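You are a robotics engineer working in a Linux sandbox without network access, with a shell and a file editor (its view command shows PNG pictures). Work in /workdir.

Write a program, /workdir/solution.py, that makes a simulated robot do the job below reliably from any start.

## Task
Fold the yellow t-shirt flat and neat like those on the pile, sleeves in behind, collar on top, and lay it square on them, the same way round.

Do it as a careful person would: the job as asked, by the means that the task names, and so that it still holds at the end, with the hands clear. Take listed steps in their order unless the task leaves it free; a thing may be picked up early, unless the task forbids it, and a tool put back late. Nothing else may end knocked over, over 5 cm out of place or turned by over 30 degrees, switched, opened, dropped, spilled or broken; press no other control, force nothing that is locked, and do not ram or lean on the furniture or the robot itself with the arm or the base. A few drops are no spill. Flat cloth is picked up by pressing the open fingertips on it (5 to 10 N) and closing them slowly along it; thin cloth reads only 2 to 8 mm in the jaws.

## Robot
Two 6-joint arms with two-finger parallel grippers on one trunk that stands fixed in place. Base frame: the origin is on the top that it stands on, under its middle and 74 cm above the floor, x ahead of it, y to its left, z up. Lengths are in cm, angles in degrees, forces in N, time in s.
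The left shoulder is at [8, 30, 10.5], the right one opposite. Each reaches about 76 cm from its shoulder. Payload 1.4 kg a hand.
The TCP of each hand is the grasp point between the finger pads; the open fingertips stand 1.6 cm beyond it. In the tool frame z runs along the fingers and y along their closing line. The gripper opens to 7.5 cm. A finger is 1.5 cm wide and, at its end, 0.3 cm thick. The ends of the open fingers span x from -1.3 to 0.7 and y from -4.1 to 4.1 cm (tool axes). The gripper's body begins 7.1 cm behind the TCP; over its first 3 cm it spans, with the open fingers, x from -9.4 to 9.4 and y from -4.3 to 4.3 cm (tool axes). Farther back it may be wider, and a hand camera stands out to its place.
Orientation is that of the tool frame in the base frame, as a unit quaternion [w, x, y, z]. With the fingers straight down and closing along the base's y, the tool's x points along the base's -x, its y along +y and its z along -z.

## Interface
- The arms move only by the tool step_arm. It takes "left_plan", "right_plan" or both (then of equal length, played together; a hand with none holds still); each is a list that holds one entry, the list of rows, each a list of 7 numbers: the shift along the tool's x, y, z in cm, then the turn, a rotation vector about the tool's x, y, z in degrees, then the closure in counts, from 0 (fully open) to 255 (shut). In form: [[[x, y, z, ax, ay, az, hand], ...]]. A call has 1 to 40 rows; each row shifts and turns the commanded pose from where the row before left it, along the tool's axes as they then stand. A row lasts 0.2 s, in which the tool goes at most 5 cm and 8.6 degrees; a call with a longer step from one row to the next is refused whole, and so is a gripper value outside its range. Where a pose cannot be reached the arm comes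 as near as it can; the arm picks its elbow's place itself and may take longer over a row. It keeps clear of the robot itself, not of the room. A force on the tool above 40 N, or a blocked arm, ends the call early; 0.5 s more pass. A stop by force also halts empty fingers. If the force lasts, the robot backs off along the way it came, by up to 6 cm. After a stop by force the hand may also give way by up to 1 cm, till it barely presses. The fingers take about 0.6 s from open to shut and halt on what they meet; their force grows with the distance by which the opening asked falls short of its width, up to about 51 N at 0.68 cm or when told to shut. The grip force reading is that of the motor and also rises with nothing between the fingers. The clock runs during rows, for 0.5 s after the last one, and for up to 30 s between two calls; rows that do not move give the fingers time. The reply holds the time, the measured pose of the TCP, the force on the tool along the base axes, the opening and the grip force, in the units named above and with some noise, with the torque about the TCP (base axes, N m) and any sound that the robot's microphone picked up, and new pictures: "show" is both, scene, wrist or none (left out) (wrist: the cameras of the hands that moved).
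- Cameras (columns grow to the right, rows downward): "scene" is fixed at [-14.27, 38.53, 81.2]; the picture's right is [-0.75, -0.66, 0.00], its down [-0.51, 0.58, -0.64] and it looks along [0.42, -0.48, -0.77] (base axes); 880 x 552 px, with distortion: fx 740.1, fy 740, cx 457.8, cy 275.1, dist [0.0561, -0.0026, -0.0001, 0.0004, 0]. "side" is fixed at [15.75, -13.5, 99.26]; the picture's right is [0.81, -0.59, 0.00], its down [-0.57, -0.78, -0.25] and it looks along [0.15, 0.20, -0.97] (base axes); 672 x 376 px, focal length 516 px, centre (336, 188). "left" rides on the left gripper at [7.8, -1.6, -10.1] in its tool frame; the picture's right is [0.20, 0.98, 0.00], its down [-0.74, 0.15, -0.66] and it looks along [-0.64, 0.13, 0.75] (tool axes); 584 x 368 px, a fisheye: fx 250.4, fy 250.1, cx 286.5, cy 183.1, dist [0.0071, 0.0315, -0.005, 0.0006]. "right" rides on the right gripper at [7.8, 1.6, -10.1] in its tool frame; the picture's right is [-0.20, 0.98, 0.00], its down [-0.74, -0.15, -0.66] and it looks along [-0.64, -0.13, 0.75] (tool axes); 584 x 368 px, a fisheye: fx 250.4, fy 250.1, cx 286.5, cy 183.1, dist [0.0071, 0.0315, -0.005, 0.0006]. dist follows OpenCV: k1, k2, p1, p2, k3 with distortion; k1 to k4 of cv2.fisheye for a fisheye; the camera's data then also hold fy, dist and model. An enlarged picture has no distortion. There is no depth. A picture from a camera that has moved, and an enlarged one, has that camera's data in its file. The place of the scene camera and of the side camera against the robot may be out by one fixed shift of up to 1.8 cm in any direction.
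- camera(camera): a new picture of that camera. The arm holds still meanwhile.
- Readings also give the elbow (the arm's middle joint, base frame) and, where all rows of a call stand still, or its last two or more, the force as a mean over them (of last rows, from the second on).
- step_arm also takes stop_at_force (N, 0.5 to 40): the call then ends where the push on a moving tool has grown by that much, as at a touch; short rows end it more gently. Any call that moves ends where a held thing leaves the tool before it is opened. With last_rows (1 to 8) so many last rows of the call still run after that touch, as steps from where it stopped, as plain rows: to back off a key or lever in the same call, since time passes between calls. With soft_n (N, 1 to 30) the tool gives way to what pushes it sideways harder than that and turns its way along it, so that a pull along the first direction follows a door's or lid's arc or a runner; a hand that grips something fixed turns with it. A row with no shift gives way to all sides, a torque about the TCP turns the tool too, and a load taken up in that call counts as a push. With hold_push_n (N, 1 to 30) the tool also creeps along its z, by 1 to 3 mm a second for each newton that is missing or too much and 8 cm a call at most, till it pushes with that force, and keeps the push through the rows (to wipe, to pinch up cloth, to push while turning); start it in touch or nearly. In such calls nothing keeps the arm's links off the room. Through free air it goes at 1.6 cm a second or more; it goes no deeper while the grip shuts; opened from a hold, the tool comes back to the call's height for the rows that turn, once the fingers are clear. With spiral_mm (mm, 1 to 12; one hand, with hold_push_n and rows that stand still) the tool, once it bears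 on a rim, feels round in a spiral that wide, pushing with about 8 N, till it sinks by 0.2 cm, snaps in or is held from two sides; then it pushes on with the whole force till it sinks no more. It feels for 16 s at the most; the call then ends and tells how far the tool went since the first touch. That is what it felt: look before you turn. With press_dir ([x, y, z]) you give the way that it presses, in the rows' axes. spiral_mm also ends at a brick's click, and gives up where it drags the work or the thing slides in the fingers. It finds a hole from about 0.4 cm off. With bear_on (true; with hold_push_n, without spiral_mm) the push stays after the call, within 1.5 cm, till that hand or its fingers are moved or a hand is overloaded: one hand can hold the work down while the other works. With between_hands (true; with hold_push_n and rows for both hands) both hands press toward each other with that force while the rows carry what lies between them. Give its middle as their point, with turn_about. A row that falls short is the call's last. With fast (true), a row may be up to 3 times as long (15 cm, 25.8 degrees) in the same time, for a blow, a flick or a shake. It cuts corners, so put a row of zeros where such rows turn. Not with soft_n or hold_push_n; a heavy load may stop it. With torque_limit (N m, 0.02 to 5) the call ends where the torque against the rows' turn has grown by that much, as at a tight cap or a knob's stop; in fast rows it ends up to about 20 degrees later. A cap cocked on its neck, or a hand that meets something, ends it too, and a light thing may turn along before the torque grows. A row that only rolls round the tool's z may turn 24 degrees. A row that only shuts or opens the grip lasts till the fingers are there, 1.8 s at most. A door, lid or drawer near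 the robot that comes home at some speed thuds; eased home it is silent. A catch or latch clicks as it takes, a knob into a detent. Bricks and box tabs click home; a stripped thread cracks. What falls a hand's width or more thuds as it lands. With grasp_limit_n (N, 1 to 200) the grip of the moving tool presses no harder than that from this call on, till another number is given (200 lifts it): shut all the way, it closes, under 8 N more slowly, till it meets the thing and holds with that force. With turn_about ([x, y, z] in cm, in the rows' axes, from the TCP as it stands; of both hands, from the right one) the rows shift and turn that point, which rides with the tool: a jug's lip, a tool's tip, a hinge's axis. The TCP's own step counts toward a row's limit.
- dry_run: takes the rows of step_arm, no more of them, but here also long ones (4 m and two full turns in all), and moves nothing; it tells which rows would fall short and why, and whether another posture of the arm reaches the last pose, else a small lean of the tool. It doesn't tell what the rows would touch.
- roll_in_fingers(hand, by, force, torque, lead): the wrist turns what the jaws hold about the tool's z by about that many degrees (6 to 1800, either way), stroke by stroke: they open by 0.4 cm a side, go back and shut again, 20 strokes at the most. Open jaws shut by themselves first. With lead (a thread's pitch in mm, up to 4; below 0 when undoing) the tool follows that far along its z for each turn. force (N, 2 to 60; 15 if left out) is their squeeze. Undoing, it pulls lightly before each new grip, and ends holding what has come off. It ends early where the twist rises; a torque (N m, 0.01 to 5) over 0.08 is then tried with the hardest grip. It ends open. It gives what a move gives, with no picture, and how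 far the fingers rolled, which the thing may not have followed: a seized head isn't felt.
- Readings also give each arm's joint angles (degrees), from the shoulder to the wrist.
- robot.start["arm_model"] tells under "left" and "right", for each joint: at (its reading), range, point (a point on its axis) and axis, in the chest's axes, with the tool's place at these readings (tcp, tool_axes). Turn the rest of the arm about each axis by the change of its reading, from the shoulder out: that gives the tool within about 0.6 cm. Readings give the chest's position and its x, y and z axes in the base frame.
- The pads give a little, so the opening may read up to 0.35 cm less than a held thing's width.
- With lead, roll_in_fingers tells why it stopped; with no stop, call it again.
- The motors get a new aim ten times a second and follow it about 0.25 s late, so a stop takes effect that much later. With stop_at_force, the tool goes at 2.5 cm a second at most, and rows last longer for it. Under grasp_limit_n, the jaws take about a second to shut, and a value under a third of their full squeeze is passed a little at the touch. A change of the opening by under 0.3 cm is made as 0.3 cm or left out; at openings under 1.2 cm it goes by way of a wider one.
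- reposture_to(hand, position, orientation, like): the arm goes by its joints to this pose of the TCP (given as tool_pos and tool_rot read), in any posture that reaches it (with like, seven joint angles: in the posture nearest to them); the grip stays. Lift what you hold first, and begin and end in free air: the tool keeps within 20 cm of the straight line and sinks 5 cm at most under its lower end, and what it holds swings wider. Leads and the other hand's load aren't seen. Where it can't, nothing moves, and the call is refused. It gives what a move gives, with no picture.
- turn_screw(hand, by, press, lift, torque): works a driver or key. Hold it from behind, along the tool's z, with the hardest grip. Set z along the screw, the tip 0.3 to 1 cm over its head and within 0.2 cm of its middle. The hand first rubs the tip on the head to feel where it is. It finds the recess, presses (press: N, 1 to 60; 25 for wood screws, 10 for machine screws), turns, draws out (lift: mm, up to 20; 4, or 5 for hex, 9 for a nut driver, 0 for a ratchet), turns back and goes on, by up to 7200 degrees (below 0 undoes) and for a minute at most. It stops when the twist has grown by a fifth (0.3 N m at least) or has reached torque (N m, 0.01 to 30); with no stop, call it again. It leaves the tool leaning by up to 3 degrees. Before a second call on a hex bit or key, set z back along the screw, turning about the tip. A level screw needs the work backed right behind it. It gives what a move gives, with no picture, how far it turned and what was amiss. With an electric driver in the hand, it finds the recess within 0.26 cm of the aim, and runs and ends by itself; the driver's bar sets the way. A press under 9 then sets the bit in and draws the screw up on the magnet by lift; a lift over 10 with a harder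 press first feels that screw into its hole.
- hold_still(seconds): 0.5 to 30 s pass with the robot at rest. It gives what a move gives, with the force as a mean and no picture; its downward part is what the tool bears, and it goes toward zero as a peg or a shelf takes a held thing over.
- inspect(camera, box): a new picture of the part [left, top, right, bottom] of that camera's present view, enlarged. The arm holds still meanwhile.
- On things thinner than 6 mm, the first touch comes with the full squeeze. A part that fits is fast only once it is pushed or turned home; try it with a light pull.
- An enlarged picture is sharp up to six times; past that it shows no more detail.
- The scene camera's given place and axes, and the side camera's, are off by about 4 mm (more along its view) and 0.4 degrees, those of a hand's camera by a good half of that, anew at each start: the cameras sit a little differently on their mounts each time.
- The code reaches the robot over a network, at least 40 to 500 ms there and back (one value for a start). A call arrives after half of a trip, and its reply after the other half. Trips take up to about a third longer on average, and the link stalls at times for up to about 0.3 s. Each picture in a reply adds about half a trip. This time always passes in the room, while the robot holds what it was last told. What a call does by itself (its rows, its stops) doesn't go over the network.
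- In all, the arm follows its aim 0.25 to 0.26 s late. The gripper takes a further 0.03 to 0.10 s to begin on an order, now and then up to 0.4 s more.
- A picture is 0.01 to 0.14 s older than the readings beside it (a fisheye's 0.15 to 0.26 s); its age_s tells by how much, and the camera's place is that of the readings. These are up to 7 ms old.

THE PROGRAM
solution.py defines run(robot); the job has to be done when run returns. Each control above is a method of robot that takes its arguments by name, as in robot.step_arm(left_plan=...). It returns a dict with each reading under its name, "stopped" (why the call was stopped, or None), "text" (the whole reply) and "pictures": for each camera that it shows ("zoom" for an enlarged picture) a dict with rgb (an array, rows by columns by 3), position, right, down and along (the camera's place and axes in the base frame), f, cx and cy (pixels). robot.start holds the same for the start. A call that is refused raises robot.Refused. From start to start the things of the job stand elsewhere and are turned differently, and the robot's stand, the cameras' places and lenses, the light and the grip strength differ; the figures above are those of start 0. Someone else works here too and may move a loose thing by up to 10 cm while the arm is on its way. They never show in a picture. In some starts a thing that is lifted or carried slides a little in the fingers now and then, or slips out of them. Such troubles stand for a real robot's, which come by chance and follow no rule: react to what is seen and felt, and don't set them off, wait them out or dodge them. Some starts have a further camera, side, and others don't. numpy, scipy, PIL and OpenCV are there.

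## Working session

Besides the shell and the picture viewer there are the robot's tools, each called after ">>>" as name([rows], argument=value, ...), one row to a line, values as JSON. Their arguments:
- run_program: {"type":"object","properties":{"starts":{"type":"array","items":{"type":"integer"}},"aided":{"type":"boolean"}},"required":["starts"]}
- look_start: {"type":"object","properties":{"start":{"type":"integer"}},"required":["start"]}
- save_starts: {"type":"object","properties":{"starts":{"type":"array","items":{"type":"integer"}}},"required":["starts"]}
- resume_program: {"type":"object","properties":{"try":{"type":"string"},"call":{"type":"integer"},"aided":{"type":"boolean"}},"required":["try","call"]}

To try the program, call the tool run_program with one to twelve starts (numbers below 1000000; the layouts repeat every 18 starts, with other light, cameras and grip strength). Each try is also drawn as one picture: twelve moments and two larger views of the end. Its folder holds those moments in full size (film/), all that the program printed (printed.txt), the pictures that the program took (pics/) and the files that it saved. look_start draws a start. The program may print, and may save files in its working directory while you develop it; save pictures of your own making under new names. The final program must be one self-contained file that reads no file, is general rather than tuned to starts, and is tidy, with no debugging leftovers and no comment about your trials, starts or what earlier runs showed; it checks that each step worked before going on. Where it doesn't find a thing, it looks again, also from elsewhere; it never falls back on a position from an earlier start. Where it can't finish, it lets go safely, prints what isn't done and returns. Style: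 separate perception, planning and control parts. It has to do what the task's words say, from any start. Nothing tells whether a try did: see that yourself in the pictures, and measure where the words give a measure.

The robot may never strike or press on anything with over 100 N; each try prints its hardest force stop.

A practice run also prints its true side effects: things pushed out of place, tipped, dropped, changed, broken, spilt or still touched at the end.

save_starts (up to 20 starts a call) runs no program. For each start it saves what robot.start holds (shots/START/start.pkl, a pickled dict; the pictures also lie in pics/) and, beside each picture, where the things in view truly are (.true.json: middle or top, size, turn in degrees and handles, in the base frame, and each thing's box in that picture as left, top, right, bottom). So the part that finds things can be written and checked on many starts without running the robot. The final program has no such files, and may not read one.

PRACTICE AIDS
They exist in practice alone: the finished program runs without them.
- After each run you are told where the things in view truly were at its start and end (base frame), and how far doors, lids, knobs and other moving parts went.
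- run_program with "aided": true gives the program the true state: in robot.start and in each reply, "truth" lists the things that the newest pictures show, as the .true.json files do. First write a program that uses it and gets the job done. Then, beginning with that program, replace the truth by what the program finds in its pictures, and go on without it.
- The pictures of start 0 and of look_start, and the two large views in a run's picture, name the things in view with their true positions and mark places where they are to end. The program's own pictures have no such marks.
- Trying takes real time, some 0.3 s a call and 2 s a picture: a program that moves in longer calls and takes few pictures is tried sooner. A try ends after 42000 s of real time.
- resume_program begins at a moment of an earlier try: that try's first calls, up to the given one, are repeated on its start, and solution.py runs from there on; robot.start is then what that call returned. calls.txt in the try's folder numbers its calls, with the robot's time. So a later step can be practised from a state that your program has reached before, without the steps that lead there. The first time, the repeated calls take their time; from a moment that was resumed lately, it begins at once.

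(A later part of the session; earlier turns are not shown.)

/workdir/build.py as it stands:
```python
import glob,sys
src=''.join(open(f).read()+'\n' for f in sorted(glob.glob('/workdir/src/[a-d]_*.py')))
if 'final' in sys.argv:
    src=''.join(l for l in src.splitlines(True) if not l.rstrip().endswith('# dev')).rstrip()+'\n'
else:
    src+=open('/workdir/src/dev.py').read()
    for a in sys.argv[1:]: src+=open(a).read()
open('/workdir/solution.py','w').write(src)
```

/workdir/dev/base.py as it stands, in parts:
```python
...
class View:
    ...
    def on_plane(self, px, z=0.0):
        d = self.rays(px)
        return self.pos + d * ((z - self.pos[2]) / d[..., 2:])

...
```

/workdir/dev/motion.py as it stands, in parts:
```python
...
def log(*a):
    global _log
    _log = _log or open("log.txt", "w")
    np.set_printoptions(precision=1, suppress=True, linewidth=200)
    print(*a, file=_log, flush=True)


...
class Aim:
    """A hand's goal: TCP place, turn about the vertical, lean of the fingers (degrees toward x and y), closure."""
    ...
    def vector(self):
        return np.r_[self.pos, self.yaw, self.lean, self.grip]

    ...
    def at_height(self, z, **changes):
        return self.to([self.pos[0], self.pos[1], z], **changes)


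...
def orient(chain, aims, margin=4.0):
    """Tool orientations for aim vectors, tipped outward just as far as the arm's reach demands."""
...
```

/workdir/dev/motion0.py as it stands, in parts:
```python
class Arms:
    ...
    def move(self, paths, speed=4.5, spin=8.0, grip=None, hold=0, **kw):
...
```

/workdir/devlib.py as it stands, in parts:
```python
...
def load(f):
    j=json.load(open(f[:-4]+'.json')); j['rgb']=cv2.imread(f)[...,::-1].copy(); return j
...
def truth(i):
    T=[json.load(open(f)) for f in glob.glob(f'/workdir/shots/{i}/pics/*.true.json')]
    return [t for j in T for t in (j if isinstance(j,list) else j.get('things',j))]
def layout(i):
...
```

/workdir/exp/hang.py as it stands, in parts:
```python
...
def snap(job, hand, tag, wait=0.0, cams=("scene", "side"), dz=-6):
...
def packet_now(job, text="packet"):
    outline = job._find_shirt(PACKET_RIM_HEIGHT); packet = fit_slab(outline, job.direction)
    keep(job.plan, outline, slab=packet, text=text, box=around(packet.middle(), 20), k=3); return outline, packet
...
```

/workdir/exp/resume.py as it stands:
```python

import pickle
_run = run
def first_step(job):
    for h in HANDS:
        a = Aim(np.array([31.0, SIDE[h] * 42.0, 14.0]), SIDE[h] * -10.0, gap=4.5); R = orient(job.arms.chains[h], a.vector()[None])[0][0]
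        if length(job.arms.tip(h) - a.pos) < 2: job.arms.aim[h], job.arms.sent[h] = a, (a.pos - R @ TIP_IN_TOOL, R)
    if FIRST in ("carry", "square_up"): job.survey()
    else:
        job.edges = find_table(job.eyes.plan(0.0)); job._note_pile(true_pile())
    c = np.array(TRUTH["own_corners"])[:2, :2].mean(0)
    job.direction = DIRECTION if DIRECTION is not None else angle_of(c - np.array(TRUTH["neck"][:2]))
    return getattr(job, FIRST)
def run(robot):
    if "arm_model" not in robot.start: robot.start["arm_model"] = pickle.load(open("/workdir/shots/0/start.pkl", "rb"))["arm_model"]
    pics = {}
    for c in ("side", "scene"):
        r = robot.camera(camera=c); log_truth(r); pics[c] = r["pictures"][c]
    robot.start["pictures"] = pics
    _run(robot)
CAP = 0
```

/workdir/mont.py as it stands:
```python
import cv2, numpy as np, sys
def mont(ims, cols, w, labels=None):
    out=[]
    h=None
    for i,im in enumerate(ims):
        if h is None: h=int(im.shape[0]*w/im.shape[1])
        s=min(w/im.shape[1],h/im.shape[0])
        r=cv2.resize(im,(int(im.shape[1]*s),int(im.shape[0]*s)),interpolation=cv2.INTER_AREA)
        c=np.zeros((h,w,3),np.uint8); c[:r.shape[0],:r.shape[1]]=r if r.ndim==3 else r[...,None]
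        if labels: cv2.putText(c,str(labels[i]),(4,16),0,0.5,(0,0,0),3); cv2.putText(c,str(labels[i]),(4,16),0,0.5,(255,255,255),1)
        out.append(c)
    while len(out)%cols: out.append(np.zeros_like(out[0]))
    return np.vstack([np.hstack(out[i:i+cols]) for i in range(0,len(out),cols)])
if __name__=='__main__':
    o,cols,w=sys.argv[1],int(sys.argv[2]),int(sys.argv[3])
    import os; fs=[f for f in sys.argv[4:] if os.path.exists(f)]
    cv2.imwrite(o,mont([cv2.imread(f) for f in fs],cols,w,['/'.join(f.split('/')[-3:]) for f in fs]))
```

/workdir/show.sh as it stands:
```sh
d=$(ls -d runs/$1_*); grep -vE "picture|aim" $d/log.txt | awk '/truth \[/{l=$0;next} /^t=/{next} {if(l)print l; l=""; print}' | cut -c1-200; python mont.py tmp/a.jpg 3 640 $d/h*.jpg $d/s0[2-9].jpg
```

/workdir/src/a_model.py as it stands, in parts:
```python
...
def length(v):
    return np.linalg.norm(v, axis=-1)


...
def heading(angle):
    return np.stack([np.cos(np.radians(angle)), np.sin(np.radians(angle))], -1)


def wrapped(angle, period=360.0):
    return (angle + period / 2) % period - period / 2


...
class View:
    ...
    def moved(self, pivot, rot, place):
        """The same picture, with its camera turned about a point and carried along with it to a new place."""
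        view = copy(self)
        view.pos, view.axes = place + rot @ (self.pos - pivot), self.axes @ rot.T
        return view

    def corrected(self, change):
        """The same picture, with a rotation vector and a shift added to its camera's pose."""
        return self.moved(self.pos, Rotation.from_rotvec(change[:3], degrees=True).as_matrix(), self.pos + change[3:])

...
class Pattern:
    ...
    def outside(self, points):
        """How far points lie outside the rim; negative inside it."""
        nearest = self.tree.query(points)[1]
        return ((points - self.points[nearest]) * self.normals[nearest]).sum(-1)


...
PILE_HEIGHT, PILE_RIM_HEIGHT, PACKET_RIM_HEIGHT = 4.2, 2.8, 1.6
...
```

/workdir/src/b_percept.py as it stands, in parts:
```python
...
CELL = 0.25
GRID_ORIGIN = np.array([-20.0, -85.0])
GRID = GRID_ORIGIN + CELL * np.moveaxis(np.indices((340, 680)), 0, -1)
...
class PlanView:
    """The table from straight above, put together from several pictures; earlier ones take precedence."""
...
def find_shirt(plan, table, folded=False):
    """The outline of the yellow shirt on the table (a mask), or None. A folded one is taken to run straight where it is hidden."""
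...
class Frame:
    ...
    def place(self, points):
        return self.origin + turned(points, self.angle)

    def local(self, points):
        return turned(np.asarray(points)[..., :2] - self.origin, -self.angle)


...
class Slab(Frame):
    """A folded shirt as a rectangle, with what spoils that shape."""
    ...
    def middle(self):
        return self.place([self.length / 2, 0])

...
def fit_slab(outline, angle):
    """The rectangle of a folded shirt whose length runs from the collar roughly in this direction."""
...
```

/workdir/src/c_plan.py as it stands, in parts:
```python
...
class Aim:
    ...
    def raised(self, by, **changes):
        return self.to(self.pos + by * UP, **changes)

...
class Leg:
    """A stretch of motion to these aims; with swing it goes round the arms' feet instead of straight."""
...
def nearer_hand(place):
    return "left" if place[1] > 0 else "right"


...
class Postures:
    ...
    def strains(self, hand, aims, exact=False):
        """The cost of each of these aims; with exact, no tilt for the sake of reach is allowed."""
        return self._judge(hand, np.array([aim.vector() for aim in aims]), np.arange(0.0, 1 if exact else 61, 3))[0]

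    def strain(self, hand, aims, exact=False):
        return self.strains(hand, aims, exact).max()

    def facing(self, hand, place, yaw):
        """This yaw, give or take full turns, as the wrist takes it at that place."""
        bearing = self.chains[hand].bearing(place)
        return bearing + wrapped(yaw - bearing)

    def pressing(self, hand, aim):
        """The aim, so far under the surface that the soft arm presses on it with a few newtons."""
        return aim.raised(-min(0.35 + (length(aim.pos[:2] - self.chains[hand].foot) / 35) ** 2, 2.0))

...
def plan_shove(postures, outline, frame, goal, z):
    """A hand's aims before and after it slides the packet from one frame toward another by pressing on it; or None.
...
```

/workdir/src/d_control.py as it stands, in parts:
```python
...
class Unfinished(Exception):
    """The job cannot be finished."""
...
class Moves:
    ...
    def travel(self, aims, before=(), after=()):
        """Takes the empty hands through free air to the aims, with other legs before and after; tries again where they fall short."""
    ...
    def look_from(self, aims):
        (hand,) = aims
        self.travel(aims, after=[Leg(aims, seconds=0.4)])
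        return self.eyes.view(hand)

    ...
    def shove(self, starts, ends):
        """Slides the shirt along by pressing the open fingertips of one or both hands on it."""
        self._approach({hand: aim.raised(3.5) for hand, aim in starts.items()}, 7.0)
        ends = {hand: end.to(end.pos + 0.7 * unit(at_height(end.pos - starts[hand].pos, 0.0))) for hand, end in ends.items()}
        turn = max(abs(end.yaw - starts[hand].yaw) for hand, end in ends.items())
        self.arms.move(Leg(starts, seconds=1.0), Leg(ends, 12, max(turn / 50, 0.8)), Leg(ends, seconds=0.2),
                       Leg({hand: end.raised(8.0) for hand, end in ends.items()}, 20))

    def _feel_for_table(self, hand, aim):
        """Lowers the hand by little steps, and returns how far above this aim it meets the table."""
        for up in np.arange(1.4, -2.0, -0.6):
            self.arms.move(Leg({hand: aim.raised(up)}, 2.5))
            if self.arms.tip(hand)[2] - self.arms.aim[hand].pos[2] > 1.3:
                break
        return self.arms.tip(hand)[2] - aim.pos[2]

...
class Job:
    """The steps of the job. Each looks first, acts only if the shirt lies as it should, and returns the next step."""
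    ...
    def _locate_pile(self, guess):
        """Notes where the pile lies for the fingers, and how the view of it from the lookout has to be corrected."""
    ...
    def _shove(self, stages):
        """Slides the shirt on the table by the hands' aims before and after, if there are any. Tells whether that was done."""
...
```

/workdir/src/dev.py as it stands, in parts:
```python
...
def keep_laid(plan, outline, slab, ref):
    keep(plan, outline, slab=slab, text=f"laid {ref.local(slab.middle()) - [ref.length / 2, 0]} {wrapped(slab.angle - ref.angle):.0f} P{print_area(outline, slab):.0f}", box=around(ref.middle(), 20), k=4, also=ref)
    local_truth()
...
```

View /workdir/tmp/a.jpg

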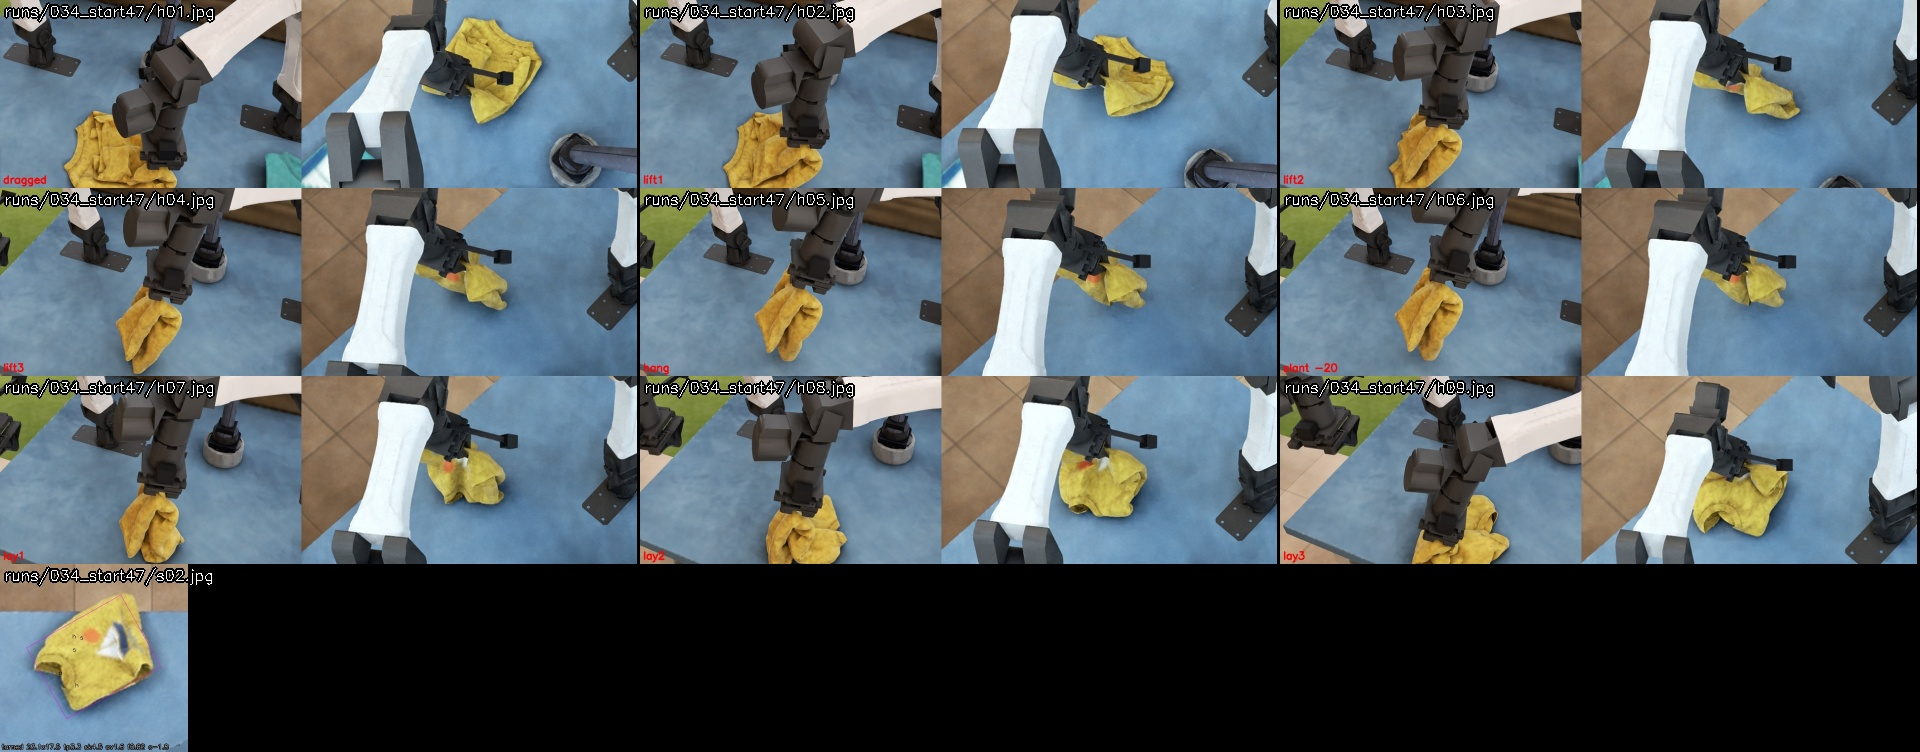

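```bash
cd /workdir && cat > exp/page.py <<'E'

def across(job, hand, slab, y, z, slant, gap=0.0, q=0):
    return Aim(at_height(slab.place([slab.length / 2, y]), z), job.postures.facing(hand, slab.middle(), slab.angle + q), tuple(slant * heading(slab.angle + 90)), gap)
def bring_beside(job, space=1.5):
    for _ in range(4):
        outline, packet = packet_now(job)
        goal = packet.moved(job.pile.place([job.pile.length / 2, -(job.pile.width + packet.width) / 2 - space]), job.pile.angle)
        log("off", goal.local(packet.middle()) - [packet.length / 2, 0], wrapped(packet.angle - goal.angle))
        if length(goal.middle() - packet.middle()) < 1.5 and abs(wrapped(goal.angle - packet.angle)) < 5 or _ == 3: return outline, packet
        job._shove(plan_shove(job.postures, outline, packet, goal, 0.6))
def side_grab(job, hand, packet, depth, slants=(45, 40, 35, 30, 25, 20, 15, 10), up=None):
    for slant in slants:
        def aim(d, z, gap=0.0):
            ahead, u = gap / 2 * heading(slant)
            return across(job, hand, packet, -packet.width / 2 + d + ahead, z + u, slant, gap)
        out, ins, shut = aim(-2.5, 0, gap=7.5), aim(depth, 0, gap=7.5), aim(depth, 2)
        if job.postures.strain(hand, [out, out.raised(3), ins, shut], True) < 20: break
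    log("slant", slant)
    job.moves.travel({hand: out.raised(7.0)}, after=[Leg({hand: out.raised(3.0)}, 12)])
    if up is None: up = job.moves._feel_for_table(hand, out) + 0.2; log("up", up)
    job.arms.move(Leg({hand: out.raised(up)}, 4), Leg({hand: ins.raised(up)}, 6), Leg({hand: ins.raised(up)}), Leg({hand: shut}, seconds=0.8), Leg({hand: shut}))
    return slant
def look_pile(job):
    view = job.moves.look_from(job.lookout).corrected(job.correction)
    plan = PlanView([view], [], PILE_HEIGHT + PACKET_RIM_HEIGHT)
    outline = find_shirt(plan, job.pile.outside(GRID) < 16, folded=True); laid = fit_slab(outline, job.pile.angle)
    keep_laid(plan, outline, laid, job.pile); return outline, laid
def e3(job):
    hand = "left"; job._locate_pile(job.pile); pile = job.pile
    def M(a, v=12, s=0.2):
        log("tilt", orient(job.arms.chains[hand], a.vector()[None])[1]); job.arms.move(Leg({hand: a}, v, s))
    S = lambda tag: snap(job, hand, tag, cams=("side", "left"), dz=-3)
    outline, packet = bring_beside(job)
    slant = side_grab(job, hand, packet, 5.5); S("shut")
    for y, z, s in ((-22, 6, 15), (-16, 10.5, 0), (-9.5, 11, -10), (-3, 9.5, -20), (2, 7, -25), (5, 5.7, -25)):
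        M(across(job, hand, pile, y, z, s)); S(f"y {y}")
    job.arms.move(*(Leg({hand: across(job, hand, pile, y, z, s, 5.0)}, 12, 0.6) for y, z, s in ((9, 6.6, -20), (14, 7.2, -15), (14, 13, 0))))
    look_pile(job)
    raise Unfinished("exp")
Job.exp = e3
E
cat > tmp/t3.py <<'E'
exec(open('devlib.py').read())
for i in range(18):
    pile,site,P=layout(i); hand=nearer_hand(pile.middle())
    def A(y,z,s,gap=0,q=0,slab=pile): return Aim(at_height(slab.place([slab.length/2,y]),z),P.facing(hand,slab.place([11,-10]),slab.angle+q),tuple(s*heading(slab.angle+90)),gap)
    out=[]
    for q in (0,180):
        ok=[s for s in range(0,61,5) if P.strain(hand,[A(-32.4+3.75*np.cos(np.radians(s)),3.75*np.sin(np.radians(s)),s,7.5,q),A(-24.4,2,s,0,q)],True)<20]
        end=[s for s in range(0,61,5) if P.strain(hand,[A(5,5.7,-s,0,q)],True)<20]
        out.append((ok[:1],ok[-1:],end[-1:],P.strains(hand,[A(-16,10.5,0,0,q),A(-9.5,11,-10,0,q)]).round()))
    print(i,pile.middle(),round(pile.angle),out)
E
python tmp/t3.py
```

```text
0 [24.  51.3] -3 [([0], [50], [15], array([2., 0.])), ([], [], [20], array([inf, 44.]))]
1 [29.3 37.1] 7 [([0], [25], [40], array([0., 0.])), ([], [], [], array([inf, inf]))]
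2 [22.6 55.8] -11 [([], [], [10], array([0., 0.])), ([], [], [15], array([30., 14.]))]
3 [25.7 53.1] 25 [([0], [25], [25], array([0., 0.])), ([], [], [], array([inf, inf]))]
4 [29.6 41.6] -29 [([10], [50], [20], array([8., 0.])), ([], [], [20], array([inf, 32.]))]
5 [18.  56.5] -8 [([], [], [15], array([0., 0.])), ([], [], [15], array([17., 10.]))]
6 [22.9 51.5] 21 [([0], [35], [25], array([0., 0.])), ([], [], [], array([inf, inf]))]
7 [14.  50.5] -25 [([], [], [20], array([inf, 15.])), ([], [], [20], array([inf, 13.]))]
8 [29.6 50.5] 21 [([0], [10], [25], array([0., 0.])), ([], [], [], array([inf, inf]))]
9 [  7.5 -55.1] -175 [([], [], [20], array([inf,  2.])), ([], [], [20], array([inf,  2.]))]
10 [24.9 44.8] 3 [([0], [40], [25], array([0., 0.])), ([], [], [], array([inf, inf]))]
11 [26.5 34.2] 1 [([0], [25], [40], array([0., 0.])), ([], [], [], array([inf, inf]))]
12 [17.7 57.3] 9 [([30], [55], [15], array([0., 0.])), ([], [], [15], array([inf, 29.]))]
13 [30.  35.5] 20 [([0], [15], [55], array([0., 0.])), ([], [], [], array([inf, inf]))]
14 [21.2 49.9] 13 [([0], [40], [25], array([0., 0.])), ([], [], [25], array([inf, inf]))]
15 [24.2 48.2] 9 [([0], [40], [25], array([0., 0.])), ([], [], [], array([inf, inf]))]
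16 [28.2 37.3] -5 [([0], [30], [30], array([0., 0.])), ([], [], [], array([inf, inf]))]
17 [24.7 54.4] 22 [([0], [35], [20], array([0., 0.])), ([], [], [], array([inf, inf]))]
```

```bash
cd /workdir && python build.py exp/resume.py exp/hang.py exp/page.py
```

```text
(no output)
```

>>> resume_program(try="032_start47", call=101, aided=true)

```text
start 47: the program ran to its end; ended at 231 s after 55 calls; force stops 0; side effects: none; picture: runs/035_start47/film.png
truly, at the start (base frame, cm): yellow t-shirt middle [20.9, -3.6, 3.6], its own corners (two of the hem, then the upper outer ends) [[21.6, -2.9, 2.4], [21.2, -2.2, 0.1], [18.2, -7.7, 0.1], [20.4, 6.6, 0.1]], the middle of its top edge [14.2, -1.1, 0.5], 18% lying open; folded teal t-shirt middle [26.5, 34.2, 3.1], turned 91.0 degrees; folded red t-shirt middle [26.5, 35.1, 1.0], turned 88.0 degrees
truly, at the end (base frame, cm): yellow t-shirt middle [29.1, 34.3, 5.7], its own corners (two of the hem, then the upper outer ends) [[19.5, 29.3, 4.8], [22.2, 39.8, 4.6], [26.4, 39.8, 6.2], [24.8, 35.4, 5.4]], the middle of its top edge [17.8, 32.9, 4.3], 28% lying open; folded teal t-shirt middle [26.5, 34.2, 3.1], turned 91.0 degrees; folded red t-shirt middle [26.5, 35.1, 1.0], turned 88.0 degrees
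Not done: exp.
```

```bash
cd /workdir; sh show.sh 035; python mont.py tmp/a.jpg 2 900 runs/035*/h*.jpg; python mont.py tmp/b.jpg 5 380 runs/035*/s0[3-9].jpg
```

```text
      truth pile [26.5, 34.2, 3.1] 91.0
      truth [[31.6, -21.5, 0.7], [38.9, -17.0, 2.5], [37.6, -12.0, 0.9], [36.2, -14.5, 0.5]] neck [35.3, -21.9, 0.2] open 0.29 top 4.7
STEP e3 180.5
== s01 pile 50 0.65 [-0.2  0.6] 0.7 []
== s02 pile 23 0.33 [0.7 0.8] 1.3 []
NOTE correction [-1.2 -3.8 -1.7 -2.2  0.6  1.7]
   slab [ 35.  -22.2] 110.0 packet 21.2x18.8 tp-2.7 sk0.0 ov0.8 f0.95 c0.4
== s03 packet []
off [  2.8 -27. ] 108.29477473122574
      truth [[17.9, 12.4, 0.6], [22.2, 5.1, 1.9], [27.5, 6.3, 1.0], [24.9, 7.6, 0.5]] neck [17.4, 8.5, 0.2] open 0.29 top 4.9
   slab [16.2  8.3] 19.2 packet 22.3x18.9 tp-2.3 sk-0.2 ov0.6 f0.95 c0.2
== s04 packet []
off [-1.1 -2.6] 17.55392353904449
      truth [[19.1, 16.6, 0.6], [21.3, 8.2, 1.5], [26.8, 8.0, 1.0], [24.6, 10.0, 0.5]] neck [17.6, 12.8, 0.2] open 0.29 top 4.8
   slab [16.3 13. ] 3.9 packet 22.4x19.0 tp-2.9 sk-0.9 ov0.7 f0.95 c0.2
== s05 packet []
off [-0.3 -0.7] 2.1729739842731988
slant 20
      truth [[19.1, 16.6, 0.6], [21.3, 8.2, 1.5], [26.8, 8.0, 0.8], [24.6, 10.0, 0.5]] neck [17.6, 12.8, 0.2] open 0.29 top 4.8
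up 0.5227191775590034
      truth [[19.1, 18.3, 0.6], [22.1, 10.7, 1.4], [26.7, 10.1, 1.3], [24.5, 11.7, 0.4]] neck [17.7, 14.5, 0.2] open 0.27 top 5.5
== h 1 shut tip [27.5 10.   2.3]
tilt [0.]
      truth [[19.3, 18.1, 0.6], [22.5, 13.2, 4.8], [27.2, 12.6, 4.8], [24.9, 12.7, 2.6]] neck [17.9, 14.4, 0.4] open 0.24 top 9.1
== h 2 y -22 tip [28.1 12.6  5.8]
tilt [0.]
      truth [[19.2, 18.6, 1.6], [22.5, 19.7, 9.6], [27.2, 19.1, 9.9], [24.9, 18.9, 7.5]] neck [17.9, 19.1, 4.5] open 0.16 top 14.4
== h 3 y -16 tip [28.1 19.4 10.6]
tilt [0.]
      truth [[19.0, 21.5, 2.8], [22.3, 26.1, 10.0], [26.9, 25.5, 10.5], [25.2, 24.7, 7.2]] neck [18.1, 24.1, 4.5] open 0.12 top 14.9
== h 4 y -9.5 tip [27.6 25.9 11. ]
tilt [0.]
      truth [[19.2, 24.7, 4.3], [22.3, 32.8, 8.2], [26.8, 32.2, 9.0], [25.1, 29.9, 6.5]] neck [18.1, 27.9, 4.3] open 0.16 top 14.3
== h 5 y -3 tip [27.1 32.5  9.4]
tilt [0.]
      truth [[19.4, 27.3, 4.8], [21.9, 37.3, 5.6], [26.4, 36.7, 6.5], [24.8, 33.3, 5.5]] neck [17.8, 30.7, 4.3] open 0.23 top 12.5
== h 6 y 2 tip [26.6 36.9  6.9]
tilt [0.]
      truth [[19.6, 29.3, 4.8], [21.8, 39.6, 4.6], [26.4, 39.3, 5.6], [24.9, 35.4, 5.4]] neck [17.9, 32.8, 4.3] open 0.24 top 12.2
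== h 7 y 5 tip [26.5 39.5  6.1]
      truth [[19.5, 29.3, 4.8], [22.2, 39.8, 4.6], [26.4, 39.8, 6.2], [24.8, 35.4, 5.4]] neck [17.8, 32.9, 4.3] open 0.28 top 11.1
   slab [16.7 34.1] 362.0 laid [ 1.  -0.5] 0 P28 23.0x21.3 tp-3.1 sk7.1 ov3.3 f0.91 c-1.0
== s06 laid [ 1.  -0.5] 0 P28 []
   ON PILE [[4.4, -4.8], [7.2, 5.7], [11.4, 5.6], [9.8, 1.2], [2.7, -1.1]] {'centre': [29.1, 34.3, 5.7], 'corners': [[19.3, 42.7, 7.4], [18.8, 24.3, 3.6], [38.4, 25.2, 4.9], [37.0, 41.8, 7.7]], 'top_z
```

View /workdir/tmp/b.jpg

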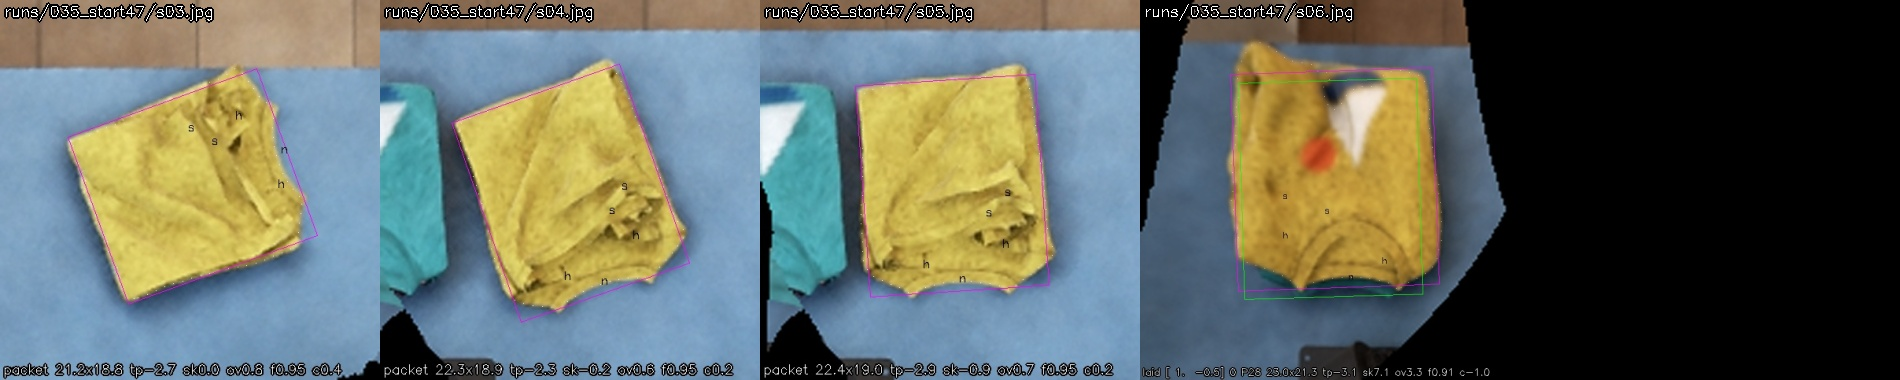

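View /workdir/tmp/a.jpg

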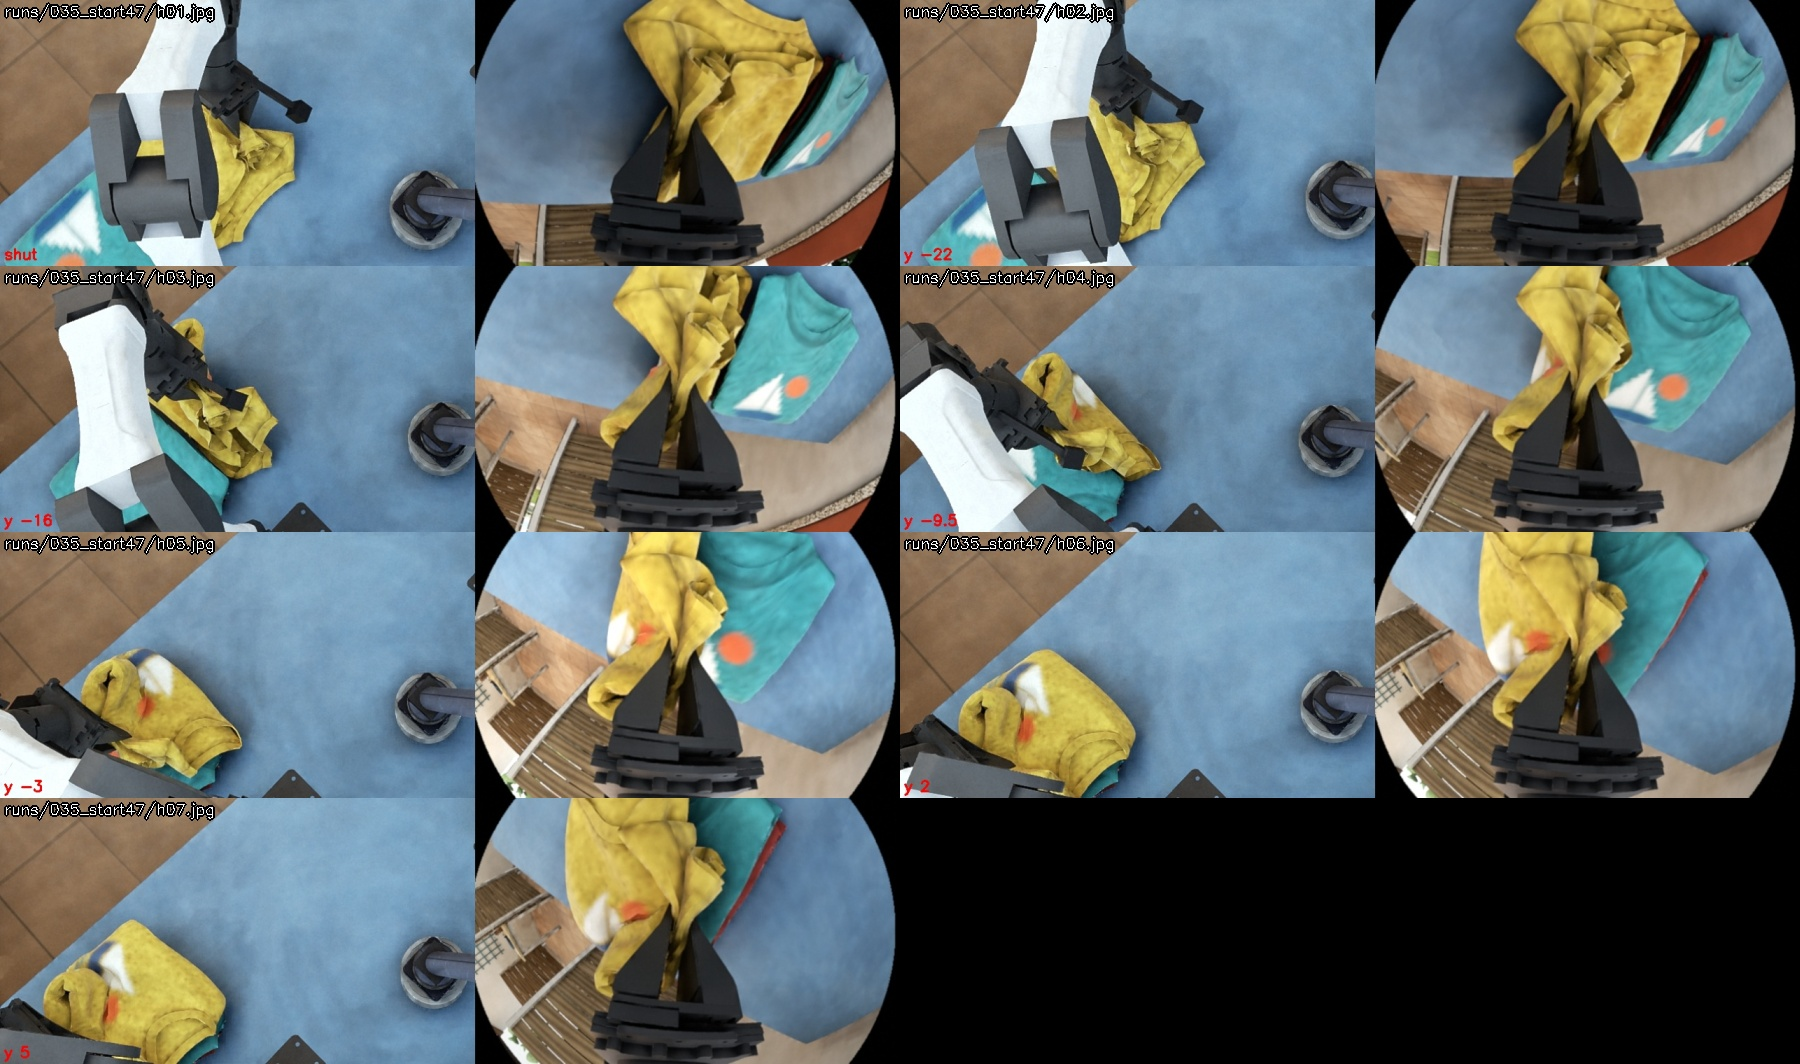

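```bash
cd /workdir && ls runs/035_start47/pics | head -40; grep -n "picture" runs/035_start47/log.txt | head -20; cat > tmp/z2.py <<'E'
exec(open('devlib.py').read())
def crop(f,box,k=5):
    z=np.load(f); i0,i1=[int((v-GRID_ORIGIN[0])/CELL) for v in box[:2]]; j0,j1=[int((v-GRID_ORIGIN[1])/CELL) for v in box[2:]]
    return cv2.resize(z['rgb'][i0:i1,j0:j1][::-1,::-1,::-1].copy(),None,fx=k,fy=k,interpolation=cv2.INTER_CUBIC)
if __name__=='__main__':
    ims=[crop('runs/032_start47/s04.npz',(8,38,-26,24)),crop('runs/032_start47/s09.npz',(16,46,-36,14))]
    L=sorted(glob.glob('runs/035_start47/pics/*left.png')); ims+=[cv2.imread(L[3]),cv2.imread(L[-1])]
    cv2.imwrite('tmp/a.jpg',mont(ims,2,950))
E
python tmp/z2.py; sed -n '/s05 strip/,/check_pile/p' runs/032_start47/log.txt | grep -E "^t=|aim" | cut -c1-160;  sed -n '/s02 first/,/fold_hem/p' runs/032_start47/log.txt | grep -E "^t=|aim" | cut -c1-160
```

```text
126_side.json
126_side.png
127_scene.json
127_scene.png
128_left.json
128_left.png
129_right.json
129_right.png
130_side.json
130_side.png
131_scene.json
131_scene.png
132_side.json
132_side.png
133_scene.json
133_scene.png
135_left.json
135_left.png
137_left.json
137_left.png
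139_side.json
139_side.png
140_scene.json
140_scene.png
144_side.json
144_side.png
145_scene.json
145_scene.png
149_side.json
149_side.png
150_scene.json
150_scene.png
159_zoom.json
159_zoom.png
160_left.json
160_left.png
162_zoom.json
162_zoom.png
163_left.json
163_left.png
3:      picture 1 left t=None
4:      picture 2 right t=None
5:      picture 3 side t=None
6:      picture 4 scene t=None
7:      picture 5 side t=None
8:      picture 6 scene t=None
12:      picture 7 left t=None
16:      picture 8 left t=None
22:      picture 9 side t=None
23:      picture 10 scene t=None
34:      picture 11 side t=None
35:      picture 12 scene t=None
46:      picture 13 side t=None
47:      picture 14 scene t=None
113:      picture 15 left t=None
t=161.9 rows 8 sim 2.8 real 5 
    left aim [ 28.7  17.9   2.5  19.4 -11.5  -3.6   5.2] err [-0.8  0.8  0.7] w 5.22 F [-0.1, 0.3, 0.8]
    right aim [15.8 13.9  2.5 19.4 22.9  7.1  5.2] err [-0.3 -0.4  0.4] w 5.11 F [0.5, 0.3, 1.1]
t=165.1 rows 7 sim 3.2 real 40 
    left aim [ 28.7  17.9   3.   19.4 -11.5  -3.6   0. ] err [-0.1 -0.1 -0.8] w 0.34 F [0.4, 0.7, -0.3]
    right aim [15.8 13.9  3.  19.4 22.9  7.1  0. ] err [ 0.1  0.1 -0.1] w 0.43 F [0.1, -3.5, -1.8]
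t=169.5 rows 16 sim 4.4 real 60 
    left aim [ 38.9 -13.6   2.5  19.4 -23.   -6.8   0. ] err [-0.5  0.4  0.6] w 0.34 F [-2.7, 1.2, 0.7]
    right aim [ 25.9 -17.2   2.5  19.4  22.9   7.1   0. ] err [0.  0.  0.5] w 0.43 F [-0.1, 1.1, 1.8]
t=173.2 rows 12 sim 3.7 real 31 
    left aim [ 31.   42.   14.  -10.    0.    0.    4.5] err [-0.2 -0.2  0. ] w 4.52 F [1.7, 1.3, 1.0]
    right aim [ 31.  -42.   14.   10.    0.    0.    4.5] err [-0.2  0.3 -0.2] w 4.52 F [-2.0, 1.6, -1.6]
t=139.3 rows 7 sim 2.8 real 3 
    left aim [ 33.5  17.3   2.5 -84.3   0.   -0.    5. ] err [-0.2 -0.2  0.3] w 4.9 F [1.0, -0.9, 1.3]
    right aim [41.  -6.8  2.5 95.7 -0.   0.   5.5] err [-0.2  0.3  0.8] w 5.49 F [0.6, 0.0, 0.5]
t=146.4 rows 7 sim 7.1 real 80 
    left aim [ 33.5  17.3   3.  -84.3   0.   -0.    0. ] err [-0.2 -0.1 -0.8] w 0.27 F [0.5, -0.3, -1.4]
    right aim [41.  -6.8  3.  95.7 -0.   0.   0. ] err [-0.   0.2 -0.6] w 0.48 F [-2.5, -0.6, -1.0]
t=149.3 rows 8 sim 2.9 real 31 
    left aim [ 27.4  17.2   1.8 -84.3  13.7  -4.5   0. ] err [-0.4 -0.1  0. ] w 0.27 F [1.8, -1.4, 0.5]
    right aim [24.3 -7.9  1.8 95.7 14.4  1.4  0. ] err [-0.2  0.  -0.2] w 0.48 F [1.6, 1.9, 1.2]
t=152.0 rows 10 sim 2.7 real 23 
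    left aim [ 31.   42.   14.  -10.    0.    0.    4.5] err [-0.   0.2 -0.1] w 4.49 F [-3.2, 0.5, -2.5]
    right aim [ 31.  -42.   14.   10.    0.    0.    4.5] err [ 0.1 -0.4 -0.1] w 4.45 F [-2.2, 1.5, -2.9]
```

View /workdir/tmp/a.jpg

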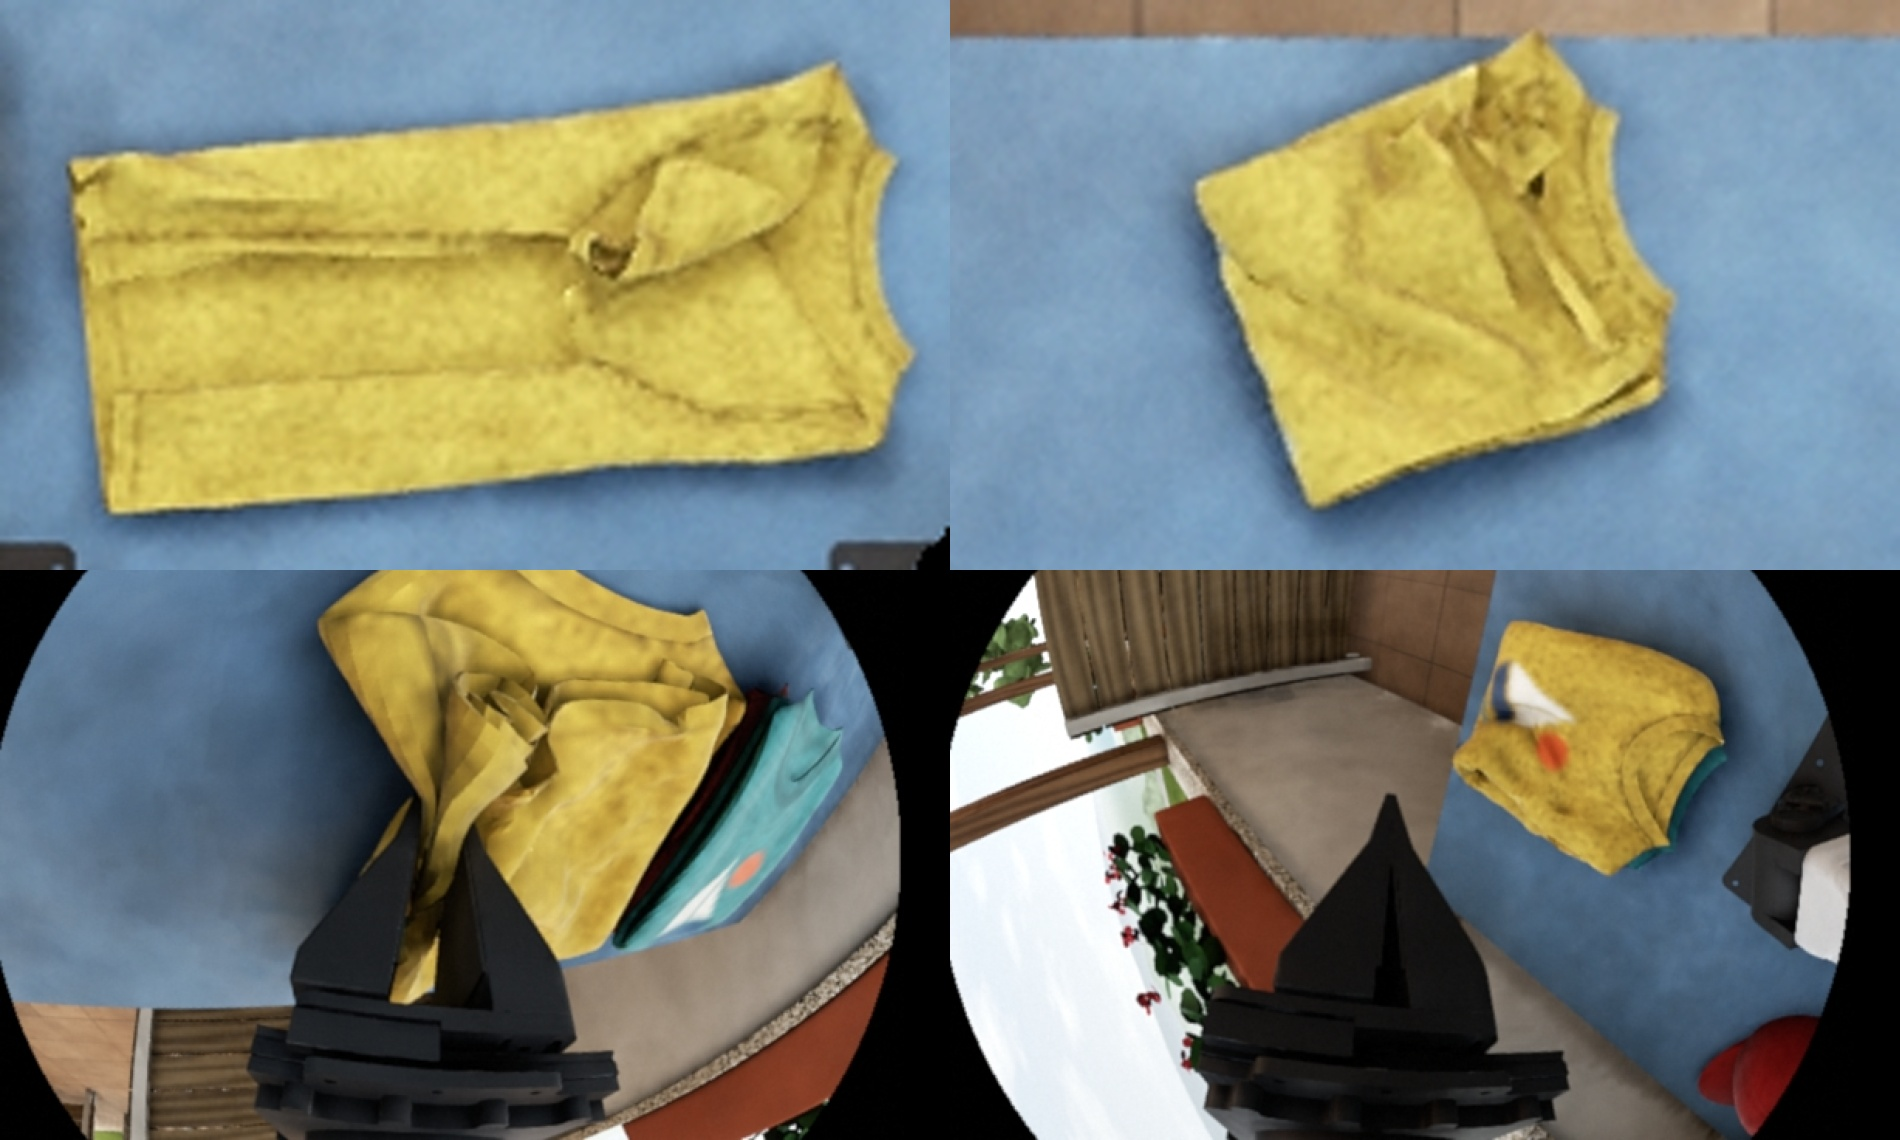

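```bash
cd /workdir && cat > exp/set.py <<'E'
def e4(job):
    hand = "left"; job._locate_pile(job.pile); pile = job.pile; P = job.postures
    def M(a, v=12, s=0.2):
        log("tilt", orient(job.arms.chains[hand], a.vector()[None])[1]); job.arms.move(Leg({hand: a}, v, s))
    S = lambda tag: snap(job, hand, tag, cams=("side", "left"), dz=-3)
    job.pile = off = Slab(pile.place([7, 0]), pile.angle)
    outline, packet = bring_beside(job, 2.5); job.pile = pile
    sh = lambda s, d: replace(s, origin=s.place([d, 0]))
    slant = side_grab(job, hand, sh(packet, 1.5), 5.5); S("shut")
    for d, y, z, s in ((7, -22, 6, 10), (7, -16, 10, 0), (-0.5, -16, 10, 0), (-0.5, -9.5, 11, -15), (-0.5, -3, 9.5, -30), (-0.5, 2, 7, -35), (-0.5, 5, 5.7, -35)):
        M(across(job, hand, sh(pile, d + 1.5), y, z, s))
        if y in (-16, -3, 5): S(f"y {y}")
    job.arms.move(*(Leg({hand: across(job, hand, sh(pile, 1), y, z, s, 4.0)}, 12, 0.6) for y, z, s in ((9, 6.6, -25), (14, 6.6, -10), (14, 13, 0))))
    look_pile(job)
    for x in (16.5, 7):
        A = lambda y, z: Aim(at_height(pile.place([x, y]), z), P.facing(hand, pile.middle(), pile.angle + 90), gap=6.5)
        job.moves.travel({hand: A(-2, 13)}, after=[Leg({hand: A(-1, 7.4)}, 15), Leg({hand: A(12, 6.8)}, 12), Leg({hand: A(12, 13)}, 20)])
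    outline, laid = look_pile(job)
    for goal in (laid.moved(laid.middle() + [-2, 2], laid.angle + 25), laid.moved(pile.middle(), pile.angle)):
        st = plan_shove(P, outline, laid, goal, PILE_HEIGHT + 0.6)
        job.moves.shove(*({h: P.pressing(h, a) for h, a in aims.items()} for aims in st))
        outline, laid = look_pile(job)
    raise Unfinished("exp")
Job.exp = e4
E
python build.py exp/resume.py exp/hang.py exp/page.py exp/set.py; cat > tmp/t4.py <<'E'
exec(open('devlib.py').read())
v=View(load(sorted(glob.glob('runs/035_start47/pics/*left.png'))[-1])); print(v.pos, v.on_plane([[545,340],[520,330]],0), v.on_plane([[545,340]],8))
for i in range(18): print(i, json.load(open(f'tmp/edges{i}.json')), sorted({t['name'] for t in truth(i)}))
E
python tmp/t4.py
```

```text
[18.5 22.3 39.5] [[-21.1  56.8]
 [-15.4  59. ]] [[-13.1  49.8]]
0 [50.5, -34.5, 78.0] ['folded red t-shirt', 'folded teal t-shirt', 'yellow t-shirt']
1 [49.5, -44.75, 76.25] ['folded red t-shirt', 'folded teal t-shirt', 'yellow t-shirt']
2 [44.75, -39.75, 80.25] ['folded red t-shirt', 'folded teal t-shirt', 'yellow t-shirt']
3 [44.5, -39.75, 60.5] ['folded red t-shirt', 'folded teal t-shirt', 'yellow t-shirt']
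4 [49.75, -44.5, 74.75] ['folded red t-shirt', 'folded teal t-shirt', 'yellow t-shirt']
5 [45.0, -39.75, 79.75] ['folded red t-shirt', 'folded teal t-shirt', 'yellow t-shirt']
6 [51.0, -35.75, 84.5] ['folded red t-shirt', 'folded teal t-shirt', 'yellow t-shirt']
7 [44.75, -39.5, 79.75] ['folded red t-shirt', 'folded teal t-shirt', 'yellow t-shirt']
8 [50.25, -44.5, 74.75] ['folded red t-shirt', 'folded teal t-shirt', 'yellow t-shirt']
9 [54.75, -77.0, 39.5] ['folded red t-shirt', 'folded teal t-shirt', 'sun cap', 'yellow t-shirt']
10 [44.75, -49.5, 69.25] ['folded red t-shirt', 'folded teal t-shirt', 'yellow t-shirt']
11 [44.75, -49.5, 66.25] ['folded red t-shirt', 'folded teal t-shirt', 'yellow t-shirt']
12 [45.5, -40.75, 80.75] ['folded red t-shirt', 'folded teal t-shirt', 'yellow t-shirt']
13 [49.75, -44.5, 75.0] ['folded red t-shirt', 'folded teal t-shirt', 'yellow t-shirt']
14 [49.5, -34.5, 65.25] ['folded red t-shirt', 'folded teal t-shirt', 'yellow t-shirt']
15 [44.75, -39.5, 78.0] ['folded red t-shirt', 'folded teal t-shirt', 'yellow t-shirt']
16 [49.5, -44.75, 75.25] ['folded red t-shirt', 'folded teal t-shirt', 'yellow t-shirt']
17 [44.75, -31.5, 79.75] ['folded red t-shirt', 'folded teal t-shirt', 'yellow t-shirt']
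```

>>> resume_program(try="032_start47", call=101, aided=true)

```text
start 47: the program ran to its end; ended at 255 s after 64 calls; force stops 0; side effects: none; picture: runs/036_start47/film.png
truly, at the start (base frame, cm): yellow t-shirt middle [20.9, -3.6, 3.6], its own corners (two of the hem, then the upper outer ends) [[21.6, -2.9, 2.4], [21.2, -2.2, 0.1], [18.2, -7.7, 0.1], [20.4, 6.6, 0.1]], the middle of its top edge [14.2, -1.1, 0.5], 18% lying open; folded teal t-shirt middle [26.5, 34.2, 3.1], turned 91.0 degrees; folded red t-shirt middle [26.5, 35.1, 1.0], turned 88.0 degrees
truly, at the end (base frame, cm): yellow t-shirt middle [30.2, 33.1, 5.1], its own corners (two of the hem, then the upper outer ends) [[21.9, 27.1, 4.6], [21.0, 36.9, 4.7], [25.7, 38.1, 5.7], [24.8, 34.7, 6.2]], the middle of its top edge [19.0, 30.4, 4.3], 29% lying open; folded teal t-shirt middle [26.4, 34.2, 3.1], turned 91.0 degrees; folded red t-shirt middle [26.5, 35.1, 1.0], turned 88.0 degrees
Not done: exp.
```

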